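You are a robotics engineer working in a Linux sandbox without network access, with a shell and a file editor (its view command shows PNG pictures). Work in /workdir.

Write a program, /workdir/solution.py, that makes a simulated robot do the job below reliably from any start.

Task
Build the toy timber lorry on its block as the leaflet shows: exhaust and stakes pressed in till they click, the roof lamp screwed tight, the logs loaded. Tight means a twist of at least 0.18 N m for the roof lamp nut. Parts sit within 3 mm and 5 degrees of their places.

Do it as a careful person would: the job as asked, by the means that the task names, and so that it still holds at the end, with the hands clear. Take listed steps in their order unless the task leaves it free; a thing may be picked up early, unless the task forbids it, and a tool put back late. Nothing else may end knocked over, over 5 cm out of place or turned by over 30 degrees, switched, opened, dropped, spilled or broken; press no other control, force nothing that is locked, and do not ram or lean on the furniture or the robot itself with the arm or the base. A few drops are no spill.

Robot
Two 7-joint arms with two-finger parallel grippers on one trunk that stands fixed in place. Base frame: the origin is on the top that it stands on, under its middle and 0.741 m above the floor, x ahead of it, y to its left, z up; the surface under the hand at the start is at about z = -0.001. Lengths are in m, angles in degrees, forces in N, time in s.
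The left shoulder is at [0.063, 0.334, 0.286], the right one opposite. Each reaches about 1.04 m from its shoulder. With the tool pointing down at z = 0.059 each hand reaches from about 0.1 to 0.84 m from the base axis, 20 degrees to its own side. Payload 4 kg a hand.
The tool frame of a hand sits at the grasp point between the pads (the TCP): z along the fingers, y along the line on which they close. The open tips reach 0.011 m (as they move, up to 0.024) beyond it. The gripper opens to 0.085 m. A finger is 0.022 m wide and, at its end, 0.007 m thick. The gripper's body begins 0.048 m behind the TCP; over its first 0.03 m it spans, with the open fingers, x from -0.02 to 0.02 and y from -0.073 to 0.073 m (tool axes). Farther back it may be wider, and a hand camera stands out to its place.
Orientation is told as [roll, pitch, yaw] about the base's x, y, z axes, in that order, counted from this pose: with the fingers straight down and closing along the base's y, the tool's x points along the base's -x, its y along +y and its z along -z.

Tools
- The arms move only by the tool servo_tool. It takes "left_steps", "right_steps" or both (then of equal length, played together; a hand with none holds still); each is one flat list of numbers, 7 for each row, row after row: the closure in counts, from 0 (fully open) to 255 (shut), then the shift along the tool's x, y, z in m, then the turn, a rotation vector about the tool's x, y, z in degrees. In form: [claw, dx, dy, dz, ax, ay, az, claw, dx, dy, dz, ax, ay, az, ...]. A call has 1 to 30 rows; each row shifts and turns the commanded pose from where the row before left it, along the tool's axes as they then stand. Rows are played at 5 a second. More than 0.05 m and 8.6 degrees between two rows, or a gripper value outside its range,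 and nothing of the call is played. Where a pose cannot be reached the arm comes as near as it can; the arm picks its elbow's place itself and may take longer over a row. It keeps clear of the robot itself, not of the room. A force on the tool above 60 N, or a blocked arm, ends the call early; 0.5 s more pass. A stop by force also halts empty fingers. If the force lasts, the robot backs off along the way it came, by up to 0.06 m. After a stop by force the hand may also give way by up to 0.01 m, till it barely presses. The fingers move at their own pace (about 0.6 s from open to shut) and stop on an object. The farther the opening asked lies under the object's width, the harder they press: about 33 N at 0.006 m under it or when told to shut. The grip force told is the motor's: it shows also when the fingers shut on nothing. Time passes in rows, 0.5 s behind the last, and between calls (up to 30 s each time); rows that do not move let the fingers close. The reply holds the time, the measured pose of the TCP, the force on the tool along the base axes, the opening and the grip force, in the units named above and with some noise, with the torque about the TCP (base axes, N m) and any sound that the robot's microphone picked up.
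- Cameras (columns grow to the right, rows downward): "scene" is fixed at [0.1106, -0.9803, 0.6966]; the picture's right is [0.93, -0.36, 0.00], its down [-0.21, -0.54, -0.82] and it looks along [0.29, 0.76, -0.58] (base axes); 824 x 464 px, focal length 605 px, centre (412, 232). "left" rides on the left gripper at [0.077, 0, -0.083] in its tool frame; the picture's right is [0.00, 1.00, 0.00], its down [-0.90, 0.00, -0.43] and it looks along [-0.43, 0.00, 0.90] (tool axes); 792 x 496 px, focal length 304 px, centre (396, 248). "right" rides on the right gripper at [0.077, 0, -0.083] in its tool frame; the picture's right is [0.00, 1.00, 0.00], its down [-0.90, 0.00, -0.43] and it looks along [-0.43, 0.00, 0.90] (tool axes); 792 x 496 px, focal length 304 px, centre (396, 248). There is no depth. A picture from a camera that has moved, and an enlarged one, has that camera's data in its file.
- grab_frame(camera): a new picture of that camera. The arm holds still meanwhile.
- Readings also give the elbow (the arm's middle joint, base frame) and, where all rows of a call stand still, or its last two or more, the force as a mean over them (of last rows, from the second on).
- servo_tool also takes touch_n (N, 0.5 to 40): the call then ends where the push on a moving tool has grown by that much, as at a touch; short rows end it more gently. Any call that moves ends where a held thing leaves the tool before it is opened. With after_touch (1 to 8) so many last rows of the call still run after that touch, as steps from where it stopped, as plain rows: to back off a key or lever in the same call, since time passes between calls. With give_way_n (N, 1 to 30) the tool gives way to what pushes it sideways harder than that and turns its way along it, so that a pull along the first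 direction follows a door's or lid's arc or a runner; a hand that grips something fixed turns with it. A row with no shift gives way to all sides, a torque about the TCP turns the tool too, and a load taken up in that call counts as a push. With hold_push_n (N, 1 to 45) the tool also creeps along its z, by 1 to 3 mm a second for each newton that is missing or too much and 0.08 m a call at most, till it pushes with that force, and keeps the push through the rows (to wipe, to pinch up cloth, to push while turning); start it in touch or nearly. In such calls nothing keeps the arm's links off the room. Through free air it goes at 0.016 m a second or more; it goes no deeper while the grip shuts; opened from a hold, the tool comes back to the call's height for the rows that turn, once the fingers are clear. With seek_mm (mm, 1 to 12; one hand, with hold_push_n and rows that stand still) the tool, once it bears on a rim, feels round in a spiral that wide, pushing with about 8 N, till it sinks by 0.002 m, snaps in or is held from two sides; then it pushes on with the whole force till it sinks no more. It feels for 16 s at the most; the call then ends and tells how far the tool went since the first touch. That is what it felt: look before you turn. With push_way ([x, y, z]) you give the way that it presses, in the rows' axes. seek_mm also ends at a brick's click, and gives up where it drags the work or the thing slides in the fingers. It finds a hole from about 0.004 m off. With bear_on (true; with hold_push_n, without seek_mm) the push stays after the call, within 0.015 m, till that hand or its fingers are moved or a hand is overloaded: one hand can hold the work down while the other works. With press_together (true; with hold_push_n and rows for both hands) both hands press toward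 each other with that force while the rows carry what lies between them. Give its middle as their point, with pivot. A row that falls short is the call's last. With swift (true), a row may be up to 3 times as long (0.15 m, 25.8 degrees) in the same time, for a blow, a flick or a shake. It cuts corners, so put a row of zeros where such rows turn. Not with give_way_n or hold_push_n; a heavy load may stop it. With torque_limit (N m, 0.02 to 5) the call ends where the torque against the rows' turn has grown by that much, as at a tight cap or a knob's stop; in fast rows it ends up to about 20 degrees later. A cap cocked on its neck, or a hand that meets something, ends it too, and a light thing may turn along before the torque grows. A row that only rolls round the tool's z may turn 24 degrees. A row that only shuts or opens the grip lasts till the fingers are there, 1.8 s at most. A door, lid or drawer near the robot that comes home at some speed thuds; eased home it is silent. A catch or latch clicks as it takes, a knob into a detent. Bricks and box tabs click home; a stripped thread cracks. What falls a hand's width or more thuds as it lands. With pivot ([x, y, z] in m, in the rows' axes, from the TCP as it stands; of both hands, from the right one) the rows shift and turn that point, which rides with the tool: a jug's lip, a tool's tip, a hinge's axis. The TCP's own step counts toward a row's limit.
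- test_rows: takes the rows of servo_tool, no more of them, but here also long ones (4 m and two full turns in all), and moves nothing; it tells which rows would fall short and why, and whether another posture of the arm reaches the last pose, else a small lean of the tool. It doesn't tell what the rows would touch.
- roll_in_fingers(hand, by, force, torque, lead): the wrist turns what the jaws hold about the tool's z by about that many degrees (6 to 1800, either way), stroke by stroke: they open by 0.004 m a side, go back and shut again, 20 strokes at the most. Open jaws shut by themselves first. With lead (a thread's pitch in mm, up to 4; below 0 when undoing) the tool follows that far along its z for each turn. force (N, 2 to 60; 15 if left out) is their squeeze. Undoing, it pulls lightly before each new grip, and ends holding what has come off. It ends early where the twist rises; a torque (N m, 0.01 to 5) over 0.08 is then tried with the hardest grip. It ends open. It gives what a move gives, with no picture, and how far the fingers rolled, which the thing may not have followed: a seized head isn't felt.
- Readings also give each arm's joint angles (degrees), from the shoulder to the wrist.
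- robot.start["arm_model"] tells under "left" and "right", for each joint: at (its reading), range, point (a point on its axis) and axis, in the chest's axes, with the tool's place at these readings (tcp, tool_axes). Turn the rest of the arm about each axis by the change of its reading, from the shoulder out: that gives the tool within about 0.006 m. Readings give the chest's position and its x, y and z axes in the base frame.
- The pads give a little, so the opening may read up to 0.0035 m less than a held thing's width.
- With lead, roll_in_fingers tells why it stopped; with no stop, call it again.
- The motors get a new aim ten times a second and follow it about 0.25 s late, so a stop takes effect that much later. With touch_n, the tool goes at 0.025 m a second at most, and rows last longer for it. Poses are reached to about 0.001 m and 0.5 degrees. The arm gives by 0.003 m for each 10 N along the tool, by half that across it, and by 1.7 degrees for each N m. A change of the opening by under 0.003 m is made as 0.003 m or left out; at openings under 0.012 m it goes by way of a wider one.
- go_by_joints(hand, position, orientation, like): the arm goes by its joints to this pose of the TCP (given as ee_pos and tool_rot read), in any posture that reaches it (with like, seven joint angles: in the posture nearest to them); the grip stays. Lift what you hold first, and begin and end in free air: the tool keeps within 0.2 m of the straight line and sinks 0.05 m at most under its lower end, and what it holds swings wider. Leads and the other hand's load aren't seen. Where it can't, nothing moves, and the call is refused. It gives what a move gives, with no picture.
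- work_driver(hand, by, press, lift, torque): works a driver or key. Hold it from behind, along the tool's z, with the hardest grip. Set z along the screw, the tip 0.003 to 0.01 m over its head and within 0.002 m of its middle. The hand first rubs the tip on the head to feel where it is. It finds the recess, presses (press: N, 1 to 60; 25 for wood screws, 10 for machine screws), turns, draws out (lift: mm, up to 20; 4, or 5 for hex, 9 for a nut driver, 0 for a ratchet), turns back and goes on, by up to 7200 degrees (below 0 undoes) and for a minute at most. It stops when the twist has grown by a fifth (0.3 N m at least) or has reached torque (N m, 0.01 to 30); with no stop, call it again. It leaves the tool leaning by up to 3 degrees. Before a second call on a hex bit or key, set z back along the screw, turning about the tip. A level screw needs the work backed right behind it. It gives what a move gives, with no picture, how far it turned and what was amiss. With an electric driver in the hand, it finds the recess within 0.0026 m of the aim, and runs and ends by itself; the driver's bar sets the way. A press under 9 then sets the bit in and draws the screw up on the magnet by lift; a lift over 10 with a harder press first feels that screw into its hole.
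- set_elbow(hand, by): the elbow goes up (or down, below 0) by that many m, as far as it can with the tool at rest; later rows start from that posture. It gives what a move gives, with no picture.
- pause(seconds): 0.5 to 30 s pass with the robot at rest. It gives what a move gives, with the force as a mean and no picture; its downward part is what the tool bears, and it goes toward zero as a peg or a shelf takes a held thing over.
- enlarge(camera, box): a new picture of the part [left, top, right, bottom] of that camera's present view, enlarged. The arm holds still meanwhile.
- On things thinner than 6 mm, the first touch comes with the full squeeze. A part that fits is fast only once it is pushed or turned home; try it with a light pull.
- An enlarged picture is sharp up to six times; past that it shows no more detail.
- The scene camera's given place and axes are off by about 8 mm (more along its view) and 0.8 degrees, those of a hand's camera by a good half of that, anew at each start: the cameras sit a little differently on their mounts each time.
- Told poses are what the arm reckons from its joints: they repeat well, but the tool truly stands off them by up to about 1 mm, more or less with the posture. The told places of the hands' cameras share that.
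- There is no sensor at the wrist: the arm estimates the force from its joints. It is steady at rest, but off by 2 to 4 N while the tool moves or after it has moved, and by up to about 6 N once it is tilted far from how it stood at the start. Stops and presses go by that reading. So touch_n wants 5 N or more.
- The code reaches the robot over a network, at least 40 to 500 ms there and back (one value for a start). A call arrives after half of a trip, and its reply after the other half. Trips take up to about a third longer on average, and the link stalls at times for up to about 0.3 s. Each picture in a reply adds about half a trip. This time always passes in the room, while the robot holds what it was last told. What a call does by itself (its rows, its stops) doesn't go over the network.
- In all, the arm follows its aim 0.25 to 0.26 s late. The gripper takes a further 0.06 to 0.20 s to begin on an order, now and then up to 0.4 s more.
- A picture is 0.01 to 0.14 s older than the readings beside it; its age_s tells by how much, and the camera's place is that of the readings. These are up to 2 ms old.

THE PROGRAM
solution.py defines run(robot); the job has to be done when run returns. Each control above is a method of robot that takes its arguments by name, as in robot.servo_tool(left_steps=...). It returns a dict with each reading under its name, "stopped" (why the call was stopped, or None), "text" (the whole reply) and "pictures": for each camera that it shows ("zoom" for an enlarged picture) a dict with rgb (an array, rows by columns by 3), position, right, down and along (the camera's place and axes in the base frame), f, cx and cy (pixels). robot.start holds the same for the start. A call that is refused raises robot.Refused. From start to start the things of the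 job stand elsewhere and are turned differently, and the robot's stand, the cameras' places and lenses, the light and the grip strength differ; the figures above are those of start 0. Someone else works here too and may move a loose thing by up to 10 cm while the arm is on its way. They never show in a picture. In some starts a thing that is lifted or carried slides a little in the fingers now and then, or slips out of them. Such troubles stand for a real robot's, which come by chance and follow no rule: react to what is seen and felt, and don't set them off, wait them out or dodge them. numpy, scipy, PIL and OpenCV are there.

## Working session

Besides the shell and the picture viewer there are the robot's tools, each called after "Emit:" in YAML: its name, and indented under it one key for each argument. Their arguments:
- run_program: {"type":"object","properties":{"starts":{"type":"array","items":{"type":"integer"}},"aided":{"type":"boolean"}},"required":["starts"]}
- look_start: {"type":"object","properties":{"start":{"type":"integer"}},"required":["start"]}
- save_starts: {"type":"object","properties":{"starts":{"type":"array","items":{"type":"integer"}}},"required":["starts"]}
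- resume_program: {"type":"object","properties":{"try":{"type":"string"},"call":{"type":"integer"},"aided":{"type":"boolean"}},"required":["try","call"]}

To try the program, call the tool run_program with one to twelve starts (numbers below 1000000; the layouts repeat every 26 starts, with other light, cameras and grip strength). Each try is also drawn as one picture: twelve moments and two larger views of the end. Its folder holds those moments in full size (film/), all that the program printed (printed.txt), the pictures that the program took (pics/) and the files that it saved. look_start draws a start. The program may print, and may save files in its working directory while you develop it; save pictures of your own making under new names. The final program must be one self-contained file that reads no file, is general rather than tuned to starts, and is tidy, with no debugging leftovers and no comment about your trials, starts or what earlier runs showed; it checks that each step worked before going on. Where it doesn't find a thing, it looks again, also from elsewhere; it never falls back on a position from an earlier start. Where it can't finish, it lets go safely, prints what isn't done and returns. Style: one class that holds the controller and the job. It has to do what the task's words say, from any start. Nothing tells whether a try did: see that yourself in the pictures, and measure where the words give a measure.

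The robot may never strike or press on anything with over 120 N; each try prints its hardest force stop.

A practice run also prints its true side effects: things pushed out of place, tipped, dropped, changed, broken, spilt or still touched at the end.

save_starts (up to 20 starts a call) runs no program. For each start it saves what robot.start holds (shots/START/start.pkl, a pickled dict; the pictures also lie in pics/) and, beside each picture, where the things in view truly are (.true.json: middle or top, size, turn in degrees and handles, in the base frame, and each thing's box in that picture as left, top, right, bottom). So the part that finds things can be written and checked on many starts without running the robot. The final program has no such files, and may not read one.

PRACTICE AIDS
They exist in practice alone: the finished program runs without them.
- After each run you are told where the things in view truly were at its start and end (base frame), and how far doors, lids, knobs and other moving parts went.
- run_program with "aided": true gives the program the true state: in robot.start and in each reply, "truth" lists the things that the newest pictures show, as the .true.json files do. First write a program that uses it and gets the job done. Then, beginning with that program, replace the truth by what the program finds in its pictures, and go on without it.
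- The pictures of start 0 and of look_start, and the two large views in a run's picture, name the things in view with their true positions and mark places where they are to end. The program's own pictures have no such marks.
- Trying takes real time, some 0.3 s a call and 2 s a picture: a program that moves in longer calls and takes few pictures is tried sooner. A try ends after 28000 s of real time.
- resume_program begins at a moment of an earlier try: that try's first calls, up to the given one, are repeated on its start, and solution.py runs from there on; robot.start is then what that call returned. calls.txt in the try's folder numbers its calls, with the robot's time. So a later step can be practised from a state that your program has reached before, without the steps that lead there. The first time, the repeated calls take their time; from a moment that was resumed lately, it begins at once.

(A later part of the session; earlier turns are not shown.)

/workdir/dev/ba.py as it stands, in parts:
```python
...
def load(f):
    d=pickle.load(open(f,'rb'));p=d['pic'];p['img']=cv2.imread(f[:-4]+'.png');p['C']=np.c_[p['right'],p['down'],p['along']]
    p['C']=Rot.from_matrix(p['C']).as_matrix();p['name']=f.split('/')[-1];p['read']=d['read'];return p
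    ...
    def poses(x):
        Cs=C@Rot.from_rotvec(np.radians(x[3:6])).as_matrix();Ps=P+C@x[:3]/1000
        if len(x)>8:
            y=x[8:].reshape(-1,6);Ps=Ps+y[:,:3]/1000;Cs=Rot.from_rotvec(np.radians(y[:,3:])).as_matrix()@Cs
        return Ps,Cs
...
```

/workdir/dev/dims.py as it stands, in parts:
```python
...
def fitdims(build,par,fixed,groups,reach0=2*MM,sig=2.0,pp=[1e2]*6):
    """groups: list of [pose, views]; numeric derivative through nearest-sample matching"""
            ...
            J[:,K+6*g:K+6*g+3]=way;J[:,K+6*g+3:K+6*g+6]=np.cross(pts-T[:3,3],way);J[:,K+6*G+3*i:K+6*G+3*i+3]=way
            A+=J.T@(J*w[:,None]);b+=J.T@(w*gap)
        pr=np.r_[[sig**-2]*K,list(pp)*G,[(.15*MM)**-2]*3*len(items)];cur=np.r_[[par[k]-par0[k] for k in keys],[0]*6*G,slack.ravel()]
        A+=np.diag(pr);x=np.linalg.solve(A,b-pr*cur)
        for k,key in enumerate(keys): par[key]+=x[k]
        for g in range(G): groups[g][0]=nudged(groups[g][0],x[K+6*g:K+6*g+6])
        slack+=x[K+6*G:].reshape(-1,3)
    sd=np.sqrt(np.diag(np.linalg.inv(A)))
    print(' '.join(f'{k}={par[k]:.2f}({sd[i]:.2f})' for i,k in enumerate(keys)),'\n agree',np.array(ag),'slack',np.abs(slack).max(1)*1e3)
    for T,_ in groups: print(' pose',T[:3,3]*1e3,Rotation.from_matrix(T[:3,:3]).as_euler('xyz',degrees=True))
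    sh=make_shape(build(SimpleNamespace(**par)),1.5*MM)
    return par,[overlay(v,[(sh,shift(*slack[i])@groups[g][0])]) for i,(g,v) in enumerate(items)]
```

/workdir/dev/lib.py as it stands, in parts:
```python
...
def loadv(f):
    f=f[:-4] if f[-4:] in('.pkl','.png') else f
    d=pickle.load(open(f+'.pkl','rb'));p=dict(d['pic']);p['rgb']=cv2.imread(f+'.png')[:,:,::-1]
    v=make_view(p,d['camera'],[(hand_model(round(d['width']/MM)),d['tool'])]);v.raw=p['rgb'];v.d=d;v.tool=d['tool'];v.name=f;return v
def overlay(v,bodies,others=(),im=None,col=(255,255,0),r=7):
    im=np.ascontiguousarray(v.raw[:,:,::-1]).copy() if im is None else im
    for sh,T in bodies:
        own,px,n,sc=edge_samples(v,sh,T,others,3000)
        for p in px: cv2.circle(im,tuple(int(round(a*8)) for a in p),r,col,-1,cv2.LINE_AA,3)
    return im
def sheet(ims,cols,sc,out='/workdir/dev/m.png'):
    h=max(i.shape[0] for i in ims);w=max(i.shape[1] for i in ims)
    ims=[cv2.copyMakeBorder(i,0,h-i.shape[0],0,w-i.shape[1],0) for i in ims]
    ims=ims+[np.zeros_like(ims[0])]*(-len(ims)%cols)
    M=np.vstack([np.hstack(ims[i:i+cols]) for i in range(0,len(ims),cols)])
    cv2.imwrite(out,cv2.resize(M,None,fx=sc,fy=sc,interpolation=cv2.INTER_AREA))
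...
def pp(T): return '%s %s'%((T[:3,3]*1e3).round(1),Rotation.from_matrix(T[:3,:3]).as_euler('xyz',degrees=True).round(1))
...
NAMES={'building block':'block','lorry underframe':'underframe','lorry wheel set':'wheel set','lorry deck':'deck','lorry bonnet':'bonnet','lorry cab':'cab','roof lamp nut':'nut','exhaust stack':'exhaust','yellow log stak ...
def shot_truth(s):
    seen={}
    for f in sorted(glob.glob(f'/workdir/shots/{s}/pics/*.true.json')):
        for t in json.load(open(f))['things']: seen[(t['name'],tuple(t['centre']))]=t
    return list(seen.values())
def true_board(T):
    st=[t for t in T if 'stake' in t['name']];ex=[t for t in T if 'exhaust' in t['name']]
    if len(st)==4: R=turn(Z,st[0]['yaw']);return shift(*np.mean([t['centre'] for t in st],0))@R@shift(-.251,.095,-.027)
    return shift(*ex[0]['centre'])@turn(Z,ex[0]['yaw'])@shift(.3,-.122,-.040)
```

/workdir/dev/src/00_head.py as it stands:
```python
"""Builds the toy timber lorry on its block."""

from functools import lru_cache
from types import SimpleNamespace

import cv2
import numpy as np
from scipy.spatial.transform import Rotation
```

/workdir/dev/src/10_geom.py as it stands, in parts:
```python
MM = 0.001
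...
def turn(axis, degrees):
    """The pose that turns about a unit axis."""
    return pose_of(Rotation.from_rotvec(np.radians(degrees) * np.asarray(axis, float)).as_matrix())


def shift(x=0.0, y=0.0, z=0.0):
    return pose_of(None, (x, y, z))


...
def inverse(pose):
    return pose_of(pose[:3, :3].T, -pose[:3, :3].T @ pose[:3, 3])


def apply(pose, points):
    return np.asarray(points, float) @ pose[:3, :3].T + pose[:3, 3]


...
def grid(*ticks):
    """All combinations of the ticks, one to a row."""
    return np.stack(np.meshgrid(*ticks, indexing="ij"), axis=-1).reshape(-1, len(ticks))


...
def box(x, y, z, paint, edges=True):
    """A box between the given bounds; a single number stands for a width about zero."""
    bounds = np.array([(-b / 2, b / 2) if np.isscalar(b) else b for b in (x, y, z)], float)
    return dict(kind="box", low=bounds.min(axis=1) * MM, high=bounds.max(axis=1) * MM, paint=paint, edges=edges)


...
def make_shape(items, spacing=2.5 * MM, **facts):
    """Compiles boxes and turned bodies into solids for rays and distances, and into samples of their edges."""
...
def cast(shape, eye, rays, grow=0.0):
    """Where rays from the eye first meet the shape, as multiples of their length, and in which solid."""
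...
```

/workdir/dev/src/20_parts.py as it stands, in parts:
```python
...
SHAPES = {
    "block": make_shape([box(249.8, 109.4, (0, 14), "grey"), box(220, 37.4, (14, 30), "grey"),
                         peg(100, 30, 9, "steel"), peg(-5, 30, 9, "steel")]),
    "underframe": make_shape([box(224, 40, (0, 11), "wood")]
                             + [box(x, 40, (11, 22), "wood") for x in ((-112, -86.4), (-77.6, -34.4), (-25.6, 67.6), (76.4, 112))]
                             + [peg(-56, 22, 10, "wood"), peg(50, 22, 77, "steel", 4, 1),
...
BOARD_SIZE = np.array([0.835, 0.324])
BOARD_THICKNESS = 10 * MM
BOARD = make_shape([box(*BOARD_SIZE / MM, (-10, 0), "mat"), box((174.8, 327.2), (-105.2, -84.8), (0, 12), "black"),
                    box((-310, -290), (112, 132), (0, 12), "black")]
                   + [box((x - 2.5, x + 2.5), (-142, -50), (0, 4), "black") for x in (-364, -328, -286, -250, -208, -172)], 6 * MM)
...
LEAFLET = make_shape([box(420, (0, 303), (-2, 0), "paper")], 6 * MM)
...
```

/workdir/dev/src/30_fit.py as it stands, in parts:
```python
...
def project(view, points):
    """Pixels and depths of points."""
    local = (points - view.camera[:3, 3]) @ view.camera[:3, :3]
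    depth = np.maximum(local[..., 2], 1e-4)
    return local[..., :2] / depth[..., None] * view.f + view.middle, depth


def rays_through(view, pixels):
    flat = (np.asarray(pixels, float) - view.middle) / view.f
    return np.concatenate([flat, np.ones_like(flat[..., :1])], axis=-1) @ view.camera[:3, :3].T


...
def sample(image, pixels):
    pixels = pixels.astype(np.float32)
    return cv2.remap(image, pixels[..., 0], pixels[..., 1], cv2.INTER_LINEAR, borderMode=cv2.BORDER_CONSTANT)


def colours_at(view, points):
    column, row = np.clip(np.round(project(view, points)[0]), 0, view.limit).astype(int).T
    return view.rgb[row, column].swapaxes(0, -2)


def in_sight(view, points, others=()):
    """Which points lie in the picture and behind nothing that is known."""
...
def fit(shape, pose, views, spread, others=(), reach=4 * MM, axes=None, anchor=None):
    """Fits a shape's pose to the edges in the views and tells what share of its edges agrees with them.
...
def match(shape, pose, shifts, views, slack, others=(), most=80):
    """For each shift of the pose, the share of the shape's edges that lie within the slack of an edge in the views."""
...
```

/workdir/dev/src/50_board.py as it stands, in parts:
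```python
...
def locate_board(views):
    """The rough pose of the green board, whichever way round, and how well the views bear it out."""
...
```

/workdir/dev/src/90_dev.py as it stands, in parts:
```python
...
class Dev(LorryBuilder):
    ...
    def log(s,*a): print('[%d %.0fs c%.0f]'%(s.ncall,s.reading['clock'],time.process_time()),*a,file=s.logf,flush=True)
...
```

View /workdir/dev/m.png

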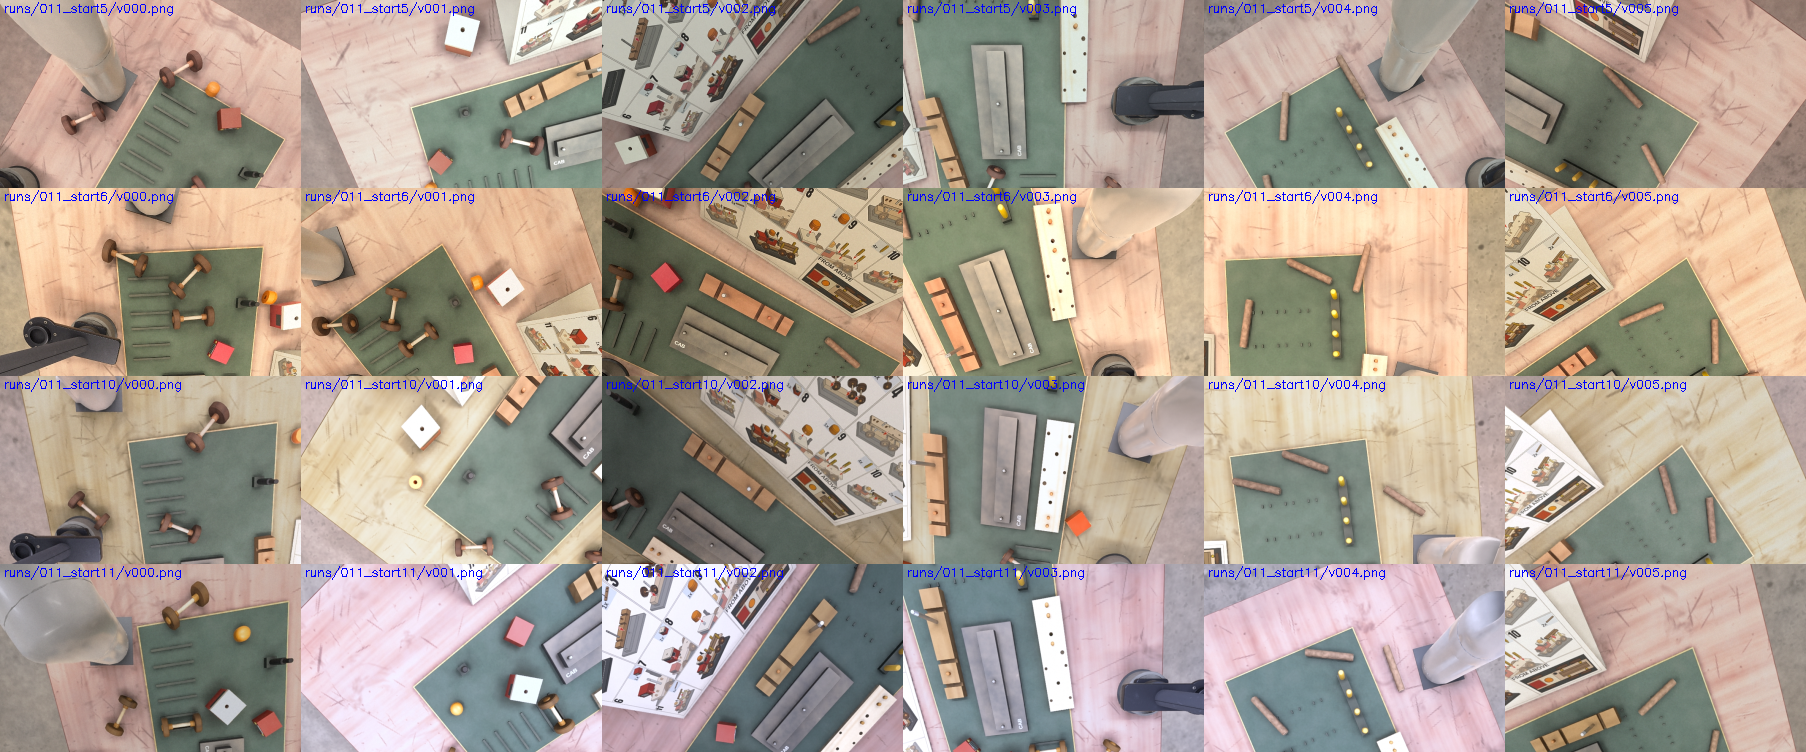

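```bash
cd /workdir/dev; cat >> lib.py <<'EOF'
def survey_views(run): return [loadv(f) for f in sorted(glob.glob(run+'/v00[0-5].pkl'))]
def best_of(shape,poses,shifts,views,slack,others=(),most=80):
    sc=np.array([match(shape,T,shifts,views,slack,others,most) for T in poses]);i,j=np.unravel_index(sc.argmax(),sc.shape)
    return shift(*shifts[j])@poses[i],sc[i,j]
EOF
cat > t12.py <<'EOF'
from lib import *
exec(open('dims.py').read().split('def fitdims')[1].join(['def fitdims','']))
ims=[];G=[]
for s in(2,5,6,7,8,10,11):
    V=survey_views(f'../runs/011_start{s}');B=true_board(shot_truth(s));t=time.time()
    T,sc=locate_board(V)
    r=[]
    for flip in(0,180):
        T1,m=best_of(BOARD,[T@turn(Z,flip+a) for a in(-2,-1,0,1,2)],grid(*[np.arange(-20,21,5)*MM]*2,[-.01,0,.01]),V,5*MM)
        r.append(fit(BOARD,T1,V,[.02,.02,.01,.01,.01,2],reach=8*MM))
    T,a=max(r,key=lambda x:x[1]);print(s,pp(inverse(B)@T),[round(x[1],2) for x in r],round(time.time()-t,1),end=' ')
    G.append([T,V])
    L0=shift(0,.193,-.01)@turn(X,61)
    L,m=best_of(LEAFLET,[T@shift(0,.193,-.01)@turn(Z,a)@turn(X,61) for a in range(-16,17,2)],grid(*[np.arange(-80,81,6)*MM]*2,[0]),V,5*MM,most=120)
    L,a=fit(LEAFLET,L,V,[.02,.02,.002,3,.01,3],reach=8*MM,axes=T);print('leaf',pp(inverse(T)@L),round(m,2),round(a,2))
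    if s in(5,10): ims+=[overlay(v,[(BOARD,T),(LEAFLET,L)],r=12) for v in (V[1],V[2],V[4])]
sheet(ims,3,.7)
EOF
python t12.py
```

```text
2 [ 0.4 -1.3 -1.1] [-0.  -0.   0.4] [0.87, 0.42] 0.7 leaf [  3.8 195.1  -6.3] [60.2  0.   0.6] 0.86 0.67
5 [ 0.2  1.8 -1.3] [-0.  -0.  -0.2] [0.81, 0.37] 0.7 leaf [ 32.1 203.   -5.7] [60.3  0.   2.2] 0.92 0.99
6 [-1.3 -1.6 -0.6] [-0.  -0.   0.3] [0.87, 0.39] 0.7 leaf [ 35.  212.3 -10.2] [60.9 -0.  -2.2] 0.88 0.83
7 [ 1.5  1.9 -1.4] [-0.  -0.  -0.5] [0.88, 0.41] 0.7 leaf [  7.7 203.   -4. ] [60.2  0.   2. ] 0.95 0.99
8 [-0.8  1.8 -0.9] [ 0.   0.  -0.1] [0.84, 0.37] 0.7 leaf [ 17.3 225.4  -5.9] [60.6 -0.  -2.8] 0.88 0.96
10 [-0.  -0.5 -1.8] [-0.  -0.   0.1] [0.8, 0.41] 0.7 leaf [ 12.1 212.3  -4.8] [60.2 -0.1 -3.1] 0.9 0.98
11 [ 0.2  2.8 -1.5] [-0. -0. -0.] [0.82, 0.41] 0.7 leaf [  7.9 206.8  -8. ] [61.  -0.  -3.4] 0.83 0.81
```

View /workdir/dev/m.png

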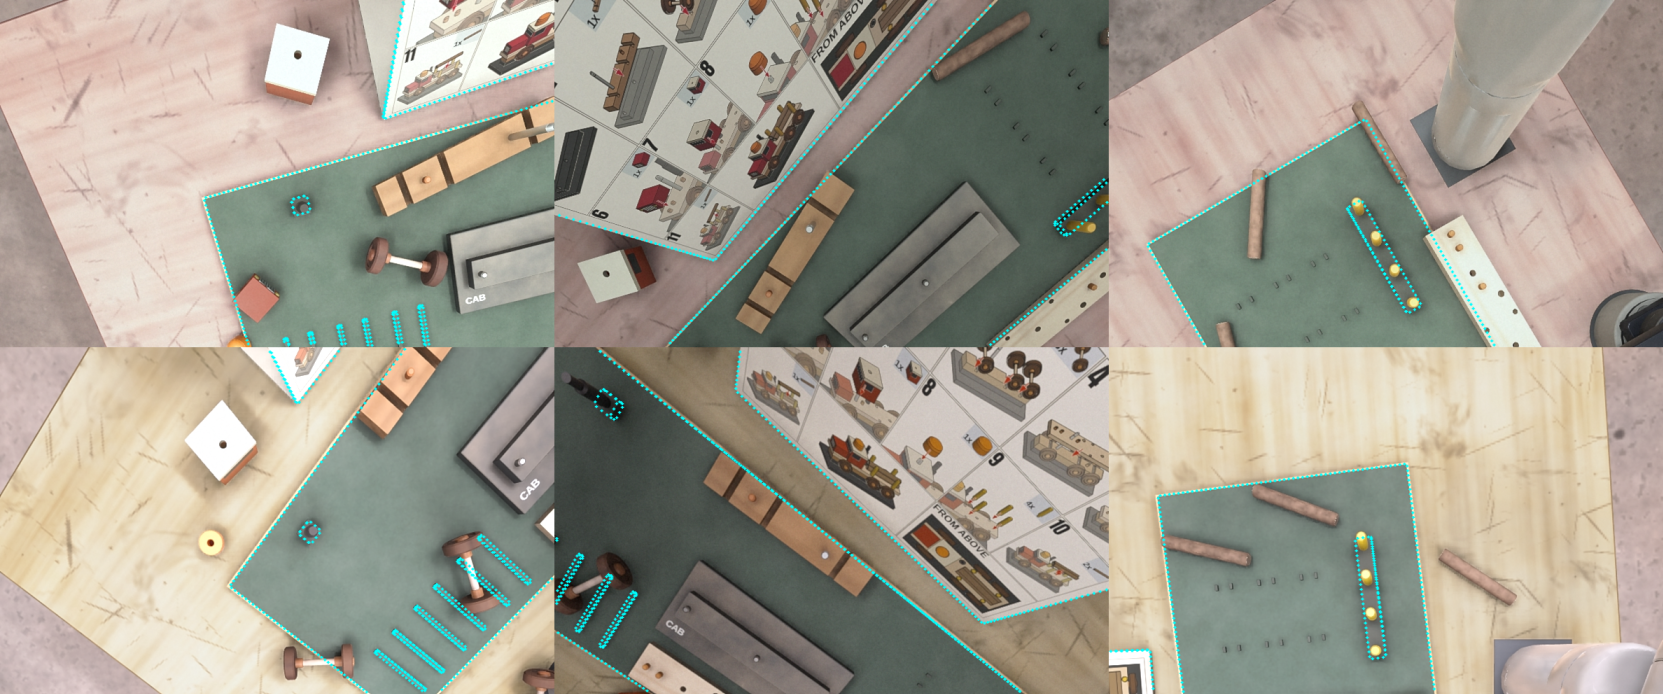

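```bash
cd /workdir/dev; cat > t12.py <<'EOF'
from lib import *
exec('def fitdims'+open('dims.py').read().split('def fitdims')[1].replace("print(' pose'","0 and print(' pose'").replace(",'\\n agree',np.array(ag),'slack',np.abs(slack).max(1)*1e3","").replace("1.5*MM","5*MM").replace(".15*MM",".6*MM"))
G=[];BT=[]
for s in(2,5,6,7,8,10,11):
    V=survey_views(f'../runs/011_start{s}');B=true_board(shot_truth(s));BT.append(B)
    T,a=fit(BOARD,B,V,[.02,.02,1e-5,.01,.01,2],reach=8*MM);G.append([T,V])
def build(p):
    return [box(p.L,p.W,(-10,0),'mat'),box((p.a0,p.a1),(p.b0,p.b1),(0,12),'k'),box((p.e0,p.e1),(p.f0,p.f1),(0,12),'k')]+[box((x-p.rw/2,x+p.rw/2),(p.r0,p.r1),(0,p.rh),'k') for x in(p.x1,p.x2,p.x3,p.x4,p.x5,p.x6)]
par=dict(L=835,W=324,a0=174.8,a1=327.2,b0=-105.2,b1=-84.8,e0=-310,e1=-290,f0=112,f1=132,rw=5,r0=-142,r1=-50,rh=4,x1=-364,x2=-328,x3=-286,x4=-250,x5=-208,x6=-172)
par,im=fitdims(build,par,[],G,3*MM,pp=[1e2,1e2,1e12,1e12,1e12,1e2])
sh=make_shape(build(SimpleNamespace(**par)),6*MM)
for (T,V),B in zip(G,BT): print(pp(inverse(B)@fit(sh,T,V,[.02,.02,.01,.01,.01,2],reach=4*MM)[0]))
v=G[5][1][4];T=G[5][0];g=grid(np.arange(110,-40,-.25),np.arange(190,320,.25),[0])[:,[1,0,2]]
a=sample(np.ascontiguousarray(v.raw[:,:,::-1]),project(v,apply(T,g*MM))[0].reshape(600,-1,2))
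v=G[1][1][0];T=G[1][0];g=grid(np.arange(-20,-170,-.25),np.arange(-400,-150,.25),[0])[:,[1,0,2]]
b=sample(np.ascontiguousarray(v.raw[:,:,::-1]),project(v,apply(T,g*MM))[0].reshape(600,-1,2))
cv2.imwrite('m.png',cv2.resize(np.hstack([a,b]),None,fx=.75,fy=.75))
EOF
python t12.py
```

```text
L=834.85(0.18) W=323.74(0.06) a0=175.78(0.11) a1=327.23(0.19) b0=-104.70(0.05) b1=-85.21(0.04) e0=-311.52(0.13) e1=-289.74(0.15) f0=110.57(0.12) f1=132.57(0.11) rw=4.50(0.03) r0=-141.41(0.14) r1=-49.53(0.10) rh=0.66(0.12) x1=-365.25(0.09) x2=-328.93(0.09) x3=-286.67(0.09) x4=-250.46(0.09) x5=-208.25(0.09) x6=-172.13(0.09)
[ 0.3 -1.3 -0.7] [-0.  -0.   0.4]
[ 0.   2.  -0.5] [ 0.   0.  -0.2]
[-1.3 -1.6 -0.1] [-0.   0.   0.3]
[ 1.2  1.8 -0.6] [-0.   0.  -0.5]
[-0.8  2.  -0.4] [ 0.   0.  -0.1]
[-0.2 -0.5 -1.1] [-0.  -0.   0.2]
[ 0.1  2.8 -0.9] [-0. -0. -0.]
```

View /workdir/dev/m.png

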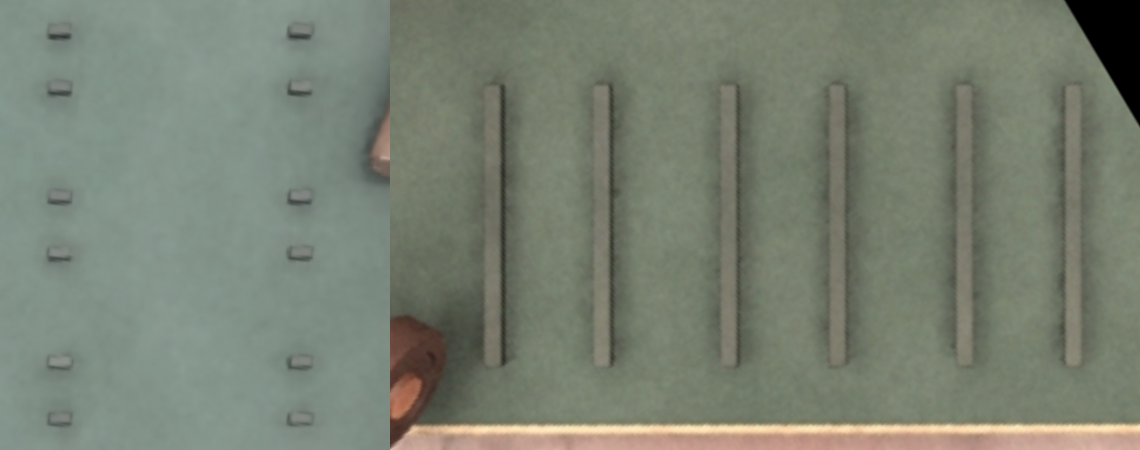

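```bash
cd /workdir/dev; python - <<'EOF'
p='/workdir/dev/src/20_parts.py';s=open(p).read()
a=s.index("BOARD = make_shape");b=s.index("TABLE =")
s=s[:a]+'''BOARD = make_shape([box(*BOARD_SIZE / MM, (-10, 0), "mat"), box((175.5, 327.5), (-105, -85), (0, 12), "black"),
                    box((-311.5, -289.5), (110.5, 132.5), (0, 12), "black")]
                   + [box((x - 2.3, x + 2.3), (-141.5, -49.5), (0, 2.5), "black") for x in (-365, -329, -286.5, -250.5, -208, -172)]
                   + [box((x - 4, x + 4), (y - 2, y + 2), (0, 2.5), "black", False)
                      for x in (210, 290) for y in (100, 81, 45, 26, -10.5, -29.5)], 6 * MM)
'''+s[b:]
open(p,'w').write(s)
EOF
cat >> lib.py <<'EOF'
def run_truth(run,s):
    T={(t['name'],tuple(t['centre'])):t for t in shot_truth(s%26)} if not os.path.exists(run+'/truth.pkl') else {}
    if os.path.exists(run+'/truth.pkl'): T={(t['name'],tuple(t['centre'])):t for t in pickle.load(open(run+'/truth.pkl','rb'))}
    return list(T.values())
def truth_pose(t):
    k=NAMES[t['name']];sh=SHAPES[k];R=turn(Z,t['yaw']+180)
    if k=='nut' and t['tilt']>60: R=R@turn(Y,t['tilt'])
    return k,shift(*t['centre'])@R@shift(*-sh.centre)
def paints(v,sh,T,others=()):
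    px=project(v,apply(T,sh.skin))[0];lo=np.clip(px.min(0),0,v.limit);hi=np.clip(px.max(0),0,v.limit)
    g=grid(np.linspace(lo[0],hi[0],50),np.linspace(lo[1],hi[1],50));r=rays_through(v,g);eye=v.camera[:3,3]
    d,i=cast(sh,apply(inverse(T),eye),r@T[:3,:3],-.0005);ok=np.isfinite(d);P=eye+r[ok]*d[ok,None];s=in_sight(v,P,others)
    return sh.paint[i[ok]][s],colours_at(v,P[s])
EOF
cat > t13.py <<'EOF'
from lib import *
S={}
for s in(2,5,6,7,8,10,11):
    run=f'../runs/011_start{s}';V=survey_views(run);TT=run_truth(run,s);B=true_board(shot_truth(s));B,a=fit(BOARD,B,V,[.02,.02,1e-5,.01,.01,2],reach=8*MM)
    for v in V:
        P=apply(B,grid(np.arange(-.4,.4,.01),np.arange(-.15,.15,.01),[0]));c=np.log(colours_at(v,P[in_sight(v,P)])+3);k=c@(-1,1.15,-.3);v.mat=np.median(c[k>np.median(k)],0)
    out=[]
    for t in TT:
        if t['name'] not in NAMES: continue
        k,T0=truth_pose(t);sh=SHAPES[k]
        T,a=fit(sh,T0,V,[.003,.003,.003,10,10,5],reach=4*MM);out.append('%s %.2f/%.1f'%(k[:4],a,np.linalg.norm(apply(T,sh.centre)-t['centre'])*1e3))
        for v in V:
            p,c=paints(v,sh,T)
            for n in set(p):
                if (p==n).sum()>40: S.setdefault((k,str(n)),[]).append(np.median(np.log(c[p==n]+3),0)-v.mat)
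    print(s,' '.join(sorted(out)))
A=np.array([[1,1,1],[3,-3,0],[1.5,1.5,-3]])/3
for k in sorted(S):
    x=np.array(S[k])@A.T;print(k,len(x),x.mean(0),x.std(0),x.min(0),x.max(0))
EOF
python t13.py
```

```text
2 bloc 0.95/2.2 bonn 0.90/3.6 cab 0.86/1.6 deck 0.94/2.0 log 0.66/1.6 log 0.74/2.8 log 0.92/4.7 nut 0.95/1.7 stak 0.95/2.6 stak 0.97/1.2 stak 0.97/1.9 stak 0.97/2.7 unde 0.84/2.0 whee 0.70/2.0 whee 0.80/1.5 whee 0.82/1.4
5 bloc 0.96/2.9 bonn 0.72/1.5 cab 0.88/0.9 deck 0.97/2.4 log 0.83/3.8 log 0.86/2.9 log 0.87/1.2 nut 0.93/3.7 stak 0.96/3.0 stak 0.97/3.0 stak 0.98/1.0 stak 0.98/3.7 unde 0.81/1.8 whee 0.77/1.2 whee 0.80/2.8 whee 0.83/1.0
6 bloc 0.94/1.9 bonn 0.84/1.1 cab 0.89/0.9 deck 0.87/1.4 exha 0.91/0.4 log 0.74/3.3 log 0.89/1.3 log 0.89/1.5 nut 0.35/4.2 stak 0.96/0.8 stak 0.96/0.8 stak 0.96/1.9 stak 0.96/3.1 unde 0.86/0.5 whee 0.81/2.2 whee 0.83/2.0 whee 0.84/2.0
7 bloc 0.96/2.1 bonn 0.84/1.7 cab 0.92/0.4 deck 0.85/1.0 exha 0.94/1.8 log 0.85/1.4 log 0.86/1.4 log 0.89/1.3 nut 0.83/0.3 stak 0.96/1.4 stak 0.98/1.1 stak 0.98/1.1 stak 0.98/1.1 unde 0.88/1.3 whee 0.76/1.3 whee 0.81/1.6 whee 0.81/1.8
8 bloc 0.95/2.9 bonn 0.83/1.5 cab 0.89/1.1 deck 0.92/1.6 log 0.68/1.9 log 0.89/2.1 log 0.91/1.7 nut 0.94/1.7 stak 0.97/1.1 stak 0.97/1.2 stak 0.97/1.5 stak 0.98/1.7 unde 0.88/2.1 whee 0.79/1.8 whee 0.80/1.6 whee 0.80/1.8
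10 bloc 0.94/1.8 bonn 0.93/0.5 cab 0.87/1.9 deck 0.93/1.7 exha 0.90/1.2 log 0.75/1.3 log 0.87/1.2 log 0.91/0.5 nut 0.98/0.7 stak 0.93/1.2 stak 0.96/1.5 stak 0.98/0.8 stak 0.98/1.1 unde 0.82/0.8 whee 0.72/2.3 whee 0.77/3.2 whee 0.80/1.0
11 bloc 0.95/1.0 bonn 0.83/1.5 cab 0.88/0.6 deck 0.90/2.5 exha 0.92/3.9 log 0.86/2.1 log 0.90/2.2 log 0.93/2.1 nut 0.94/1.4 stak 0.91/3.3 stak 0.94/1.8 stak 0.95/1.6 stak 0.96/2.1 unde 0.86/0.6 whee 0.78/0.8 whee 0.80/1.4 whee 0.83/0.5
('block', 'grey') 36 [0.23 0.17 0.03] [0.26 0.03 0.02] [-0.82  0.07 -0.02] [0.48 0.21 0.08]
('bonnet', 'red') 19 [0.09 0.8  0.52] [0.25 0.15 0.25] [-0.65  0.54  0.17] [0.45 1.11 1.15]
('cab', 'cream') 16 [ 0.74  0.11 -0.05] [0.15 0.03 0.07] [ 0.45  0.07 -0.19] [1.02 0.19 0.1 ]
('cab', 'glass') 9 [-0.53  0.23  0.08] [0.31 0.09 0.08] [-1.1   0.07 -0.05] [-0.14  0.43  0.22]
('cab', 'red') 18 [-0.45  0.8   0.5 ] [0.3  0.19 0.2 ] [-1.02  0.53  0.21] [0.26 1.16 1.05]
('deck', 'cream') 28 [0.71 0.14 0.01] [0.1  0.04 0.09] [ 0.46  0.07 -0.12] [0.93 0.23 0.18]
('deck', 'wood') 2 [0.24 0.43 0.5 ] [0.01 0.04 0.  ] [0.23 0.4  0.5 ] [0.25 0.47 0.51]
('exhaust', 'black') 10 [-0.7   0.14  0.01] [0.36 0.03 0.03] [-1.24  0.08 -0.03] [-0.21  0.18  0.08]
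('log', 'bark') 51 [0.15 0.34 0.25] [0.15 0.02 0.07] [-0.3   0.23  0.16] [0.45 0.4  0.38]
('nut', 'orange') 14 [0.22 0.48 0.82] [0.18 0.16 0.28] [-0.16  0.12  0.28] [0.55 0.79 1.36]
('stake', 'yellow') 64 [0.01 0.3  1.03] [0.29 0.08 0.49] [-0.71  0.12  0.07] [0.5  0.48 2.7 ]
('underframe', 'steel') 4 [0.02 0.3  0.29] [0.08 0.02 0.03] [-0.06  0.28  0.26] [0.15 0.34 0.32]
('underframe', 'wood') 33 [0.35 0.37 0.38] [0.09 0.03 0.05] [0.14 0.34 0.3 ] [0.51 0.45 0.5 ]
('wheel set', 'cream') 38 [0.61 0.18 0.06] [0.05 0.05 0.06] [ 0.51  0.09 -0.04] [0.72 0.27 0.24]
('wheel set', 'tyre') 48 [-0.3   0.43  0.35] [0.17 0.02 0.1 ] [-0.8   0.38  0.19] [-0.08  0.48  0.56]
('wheel set', 'wood') 41 [0.   0.47 0.5 ] [0.11 0.03 0.13] [-0.33  0.4   0.29] [0.21 0.6  0.78]
```

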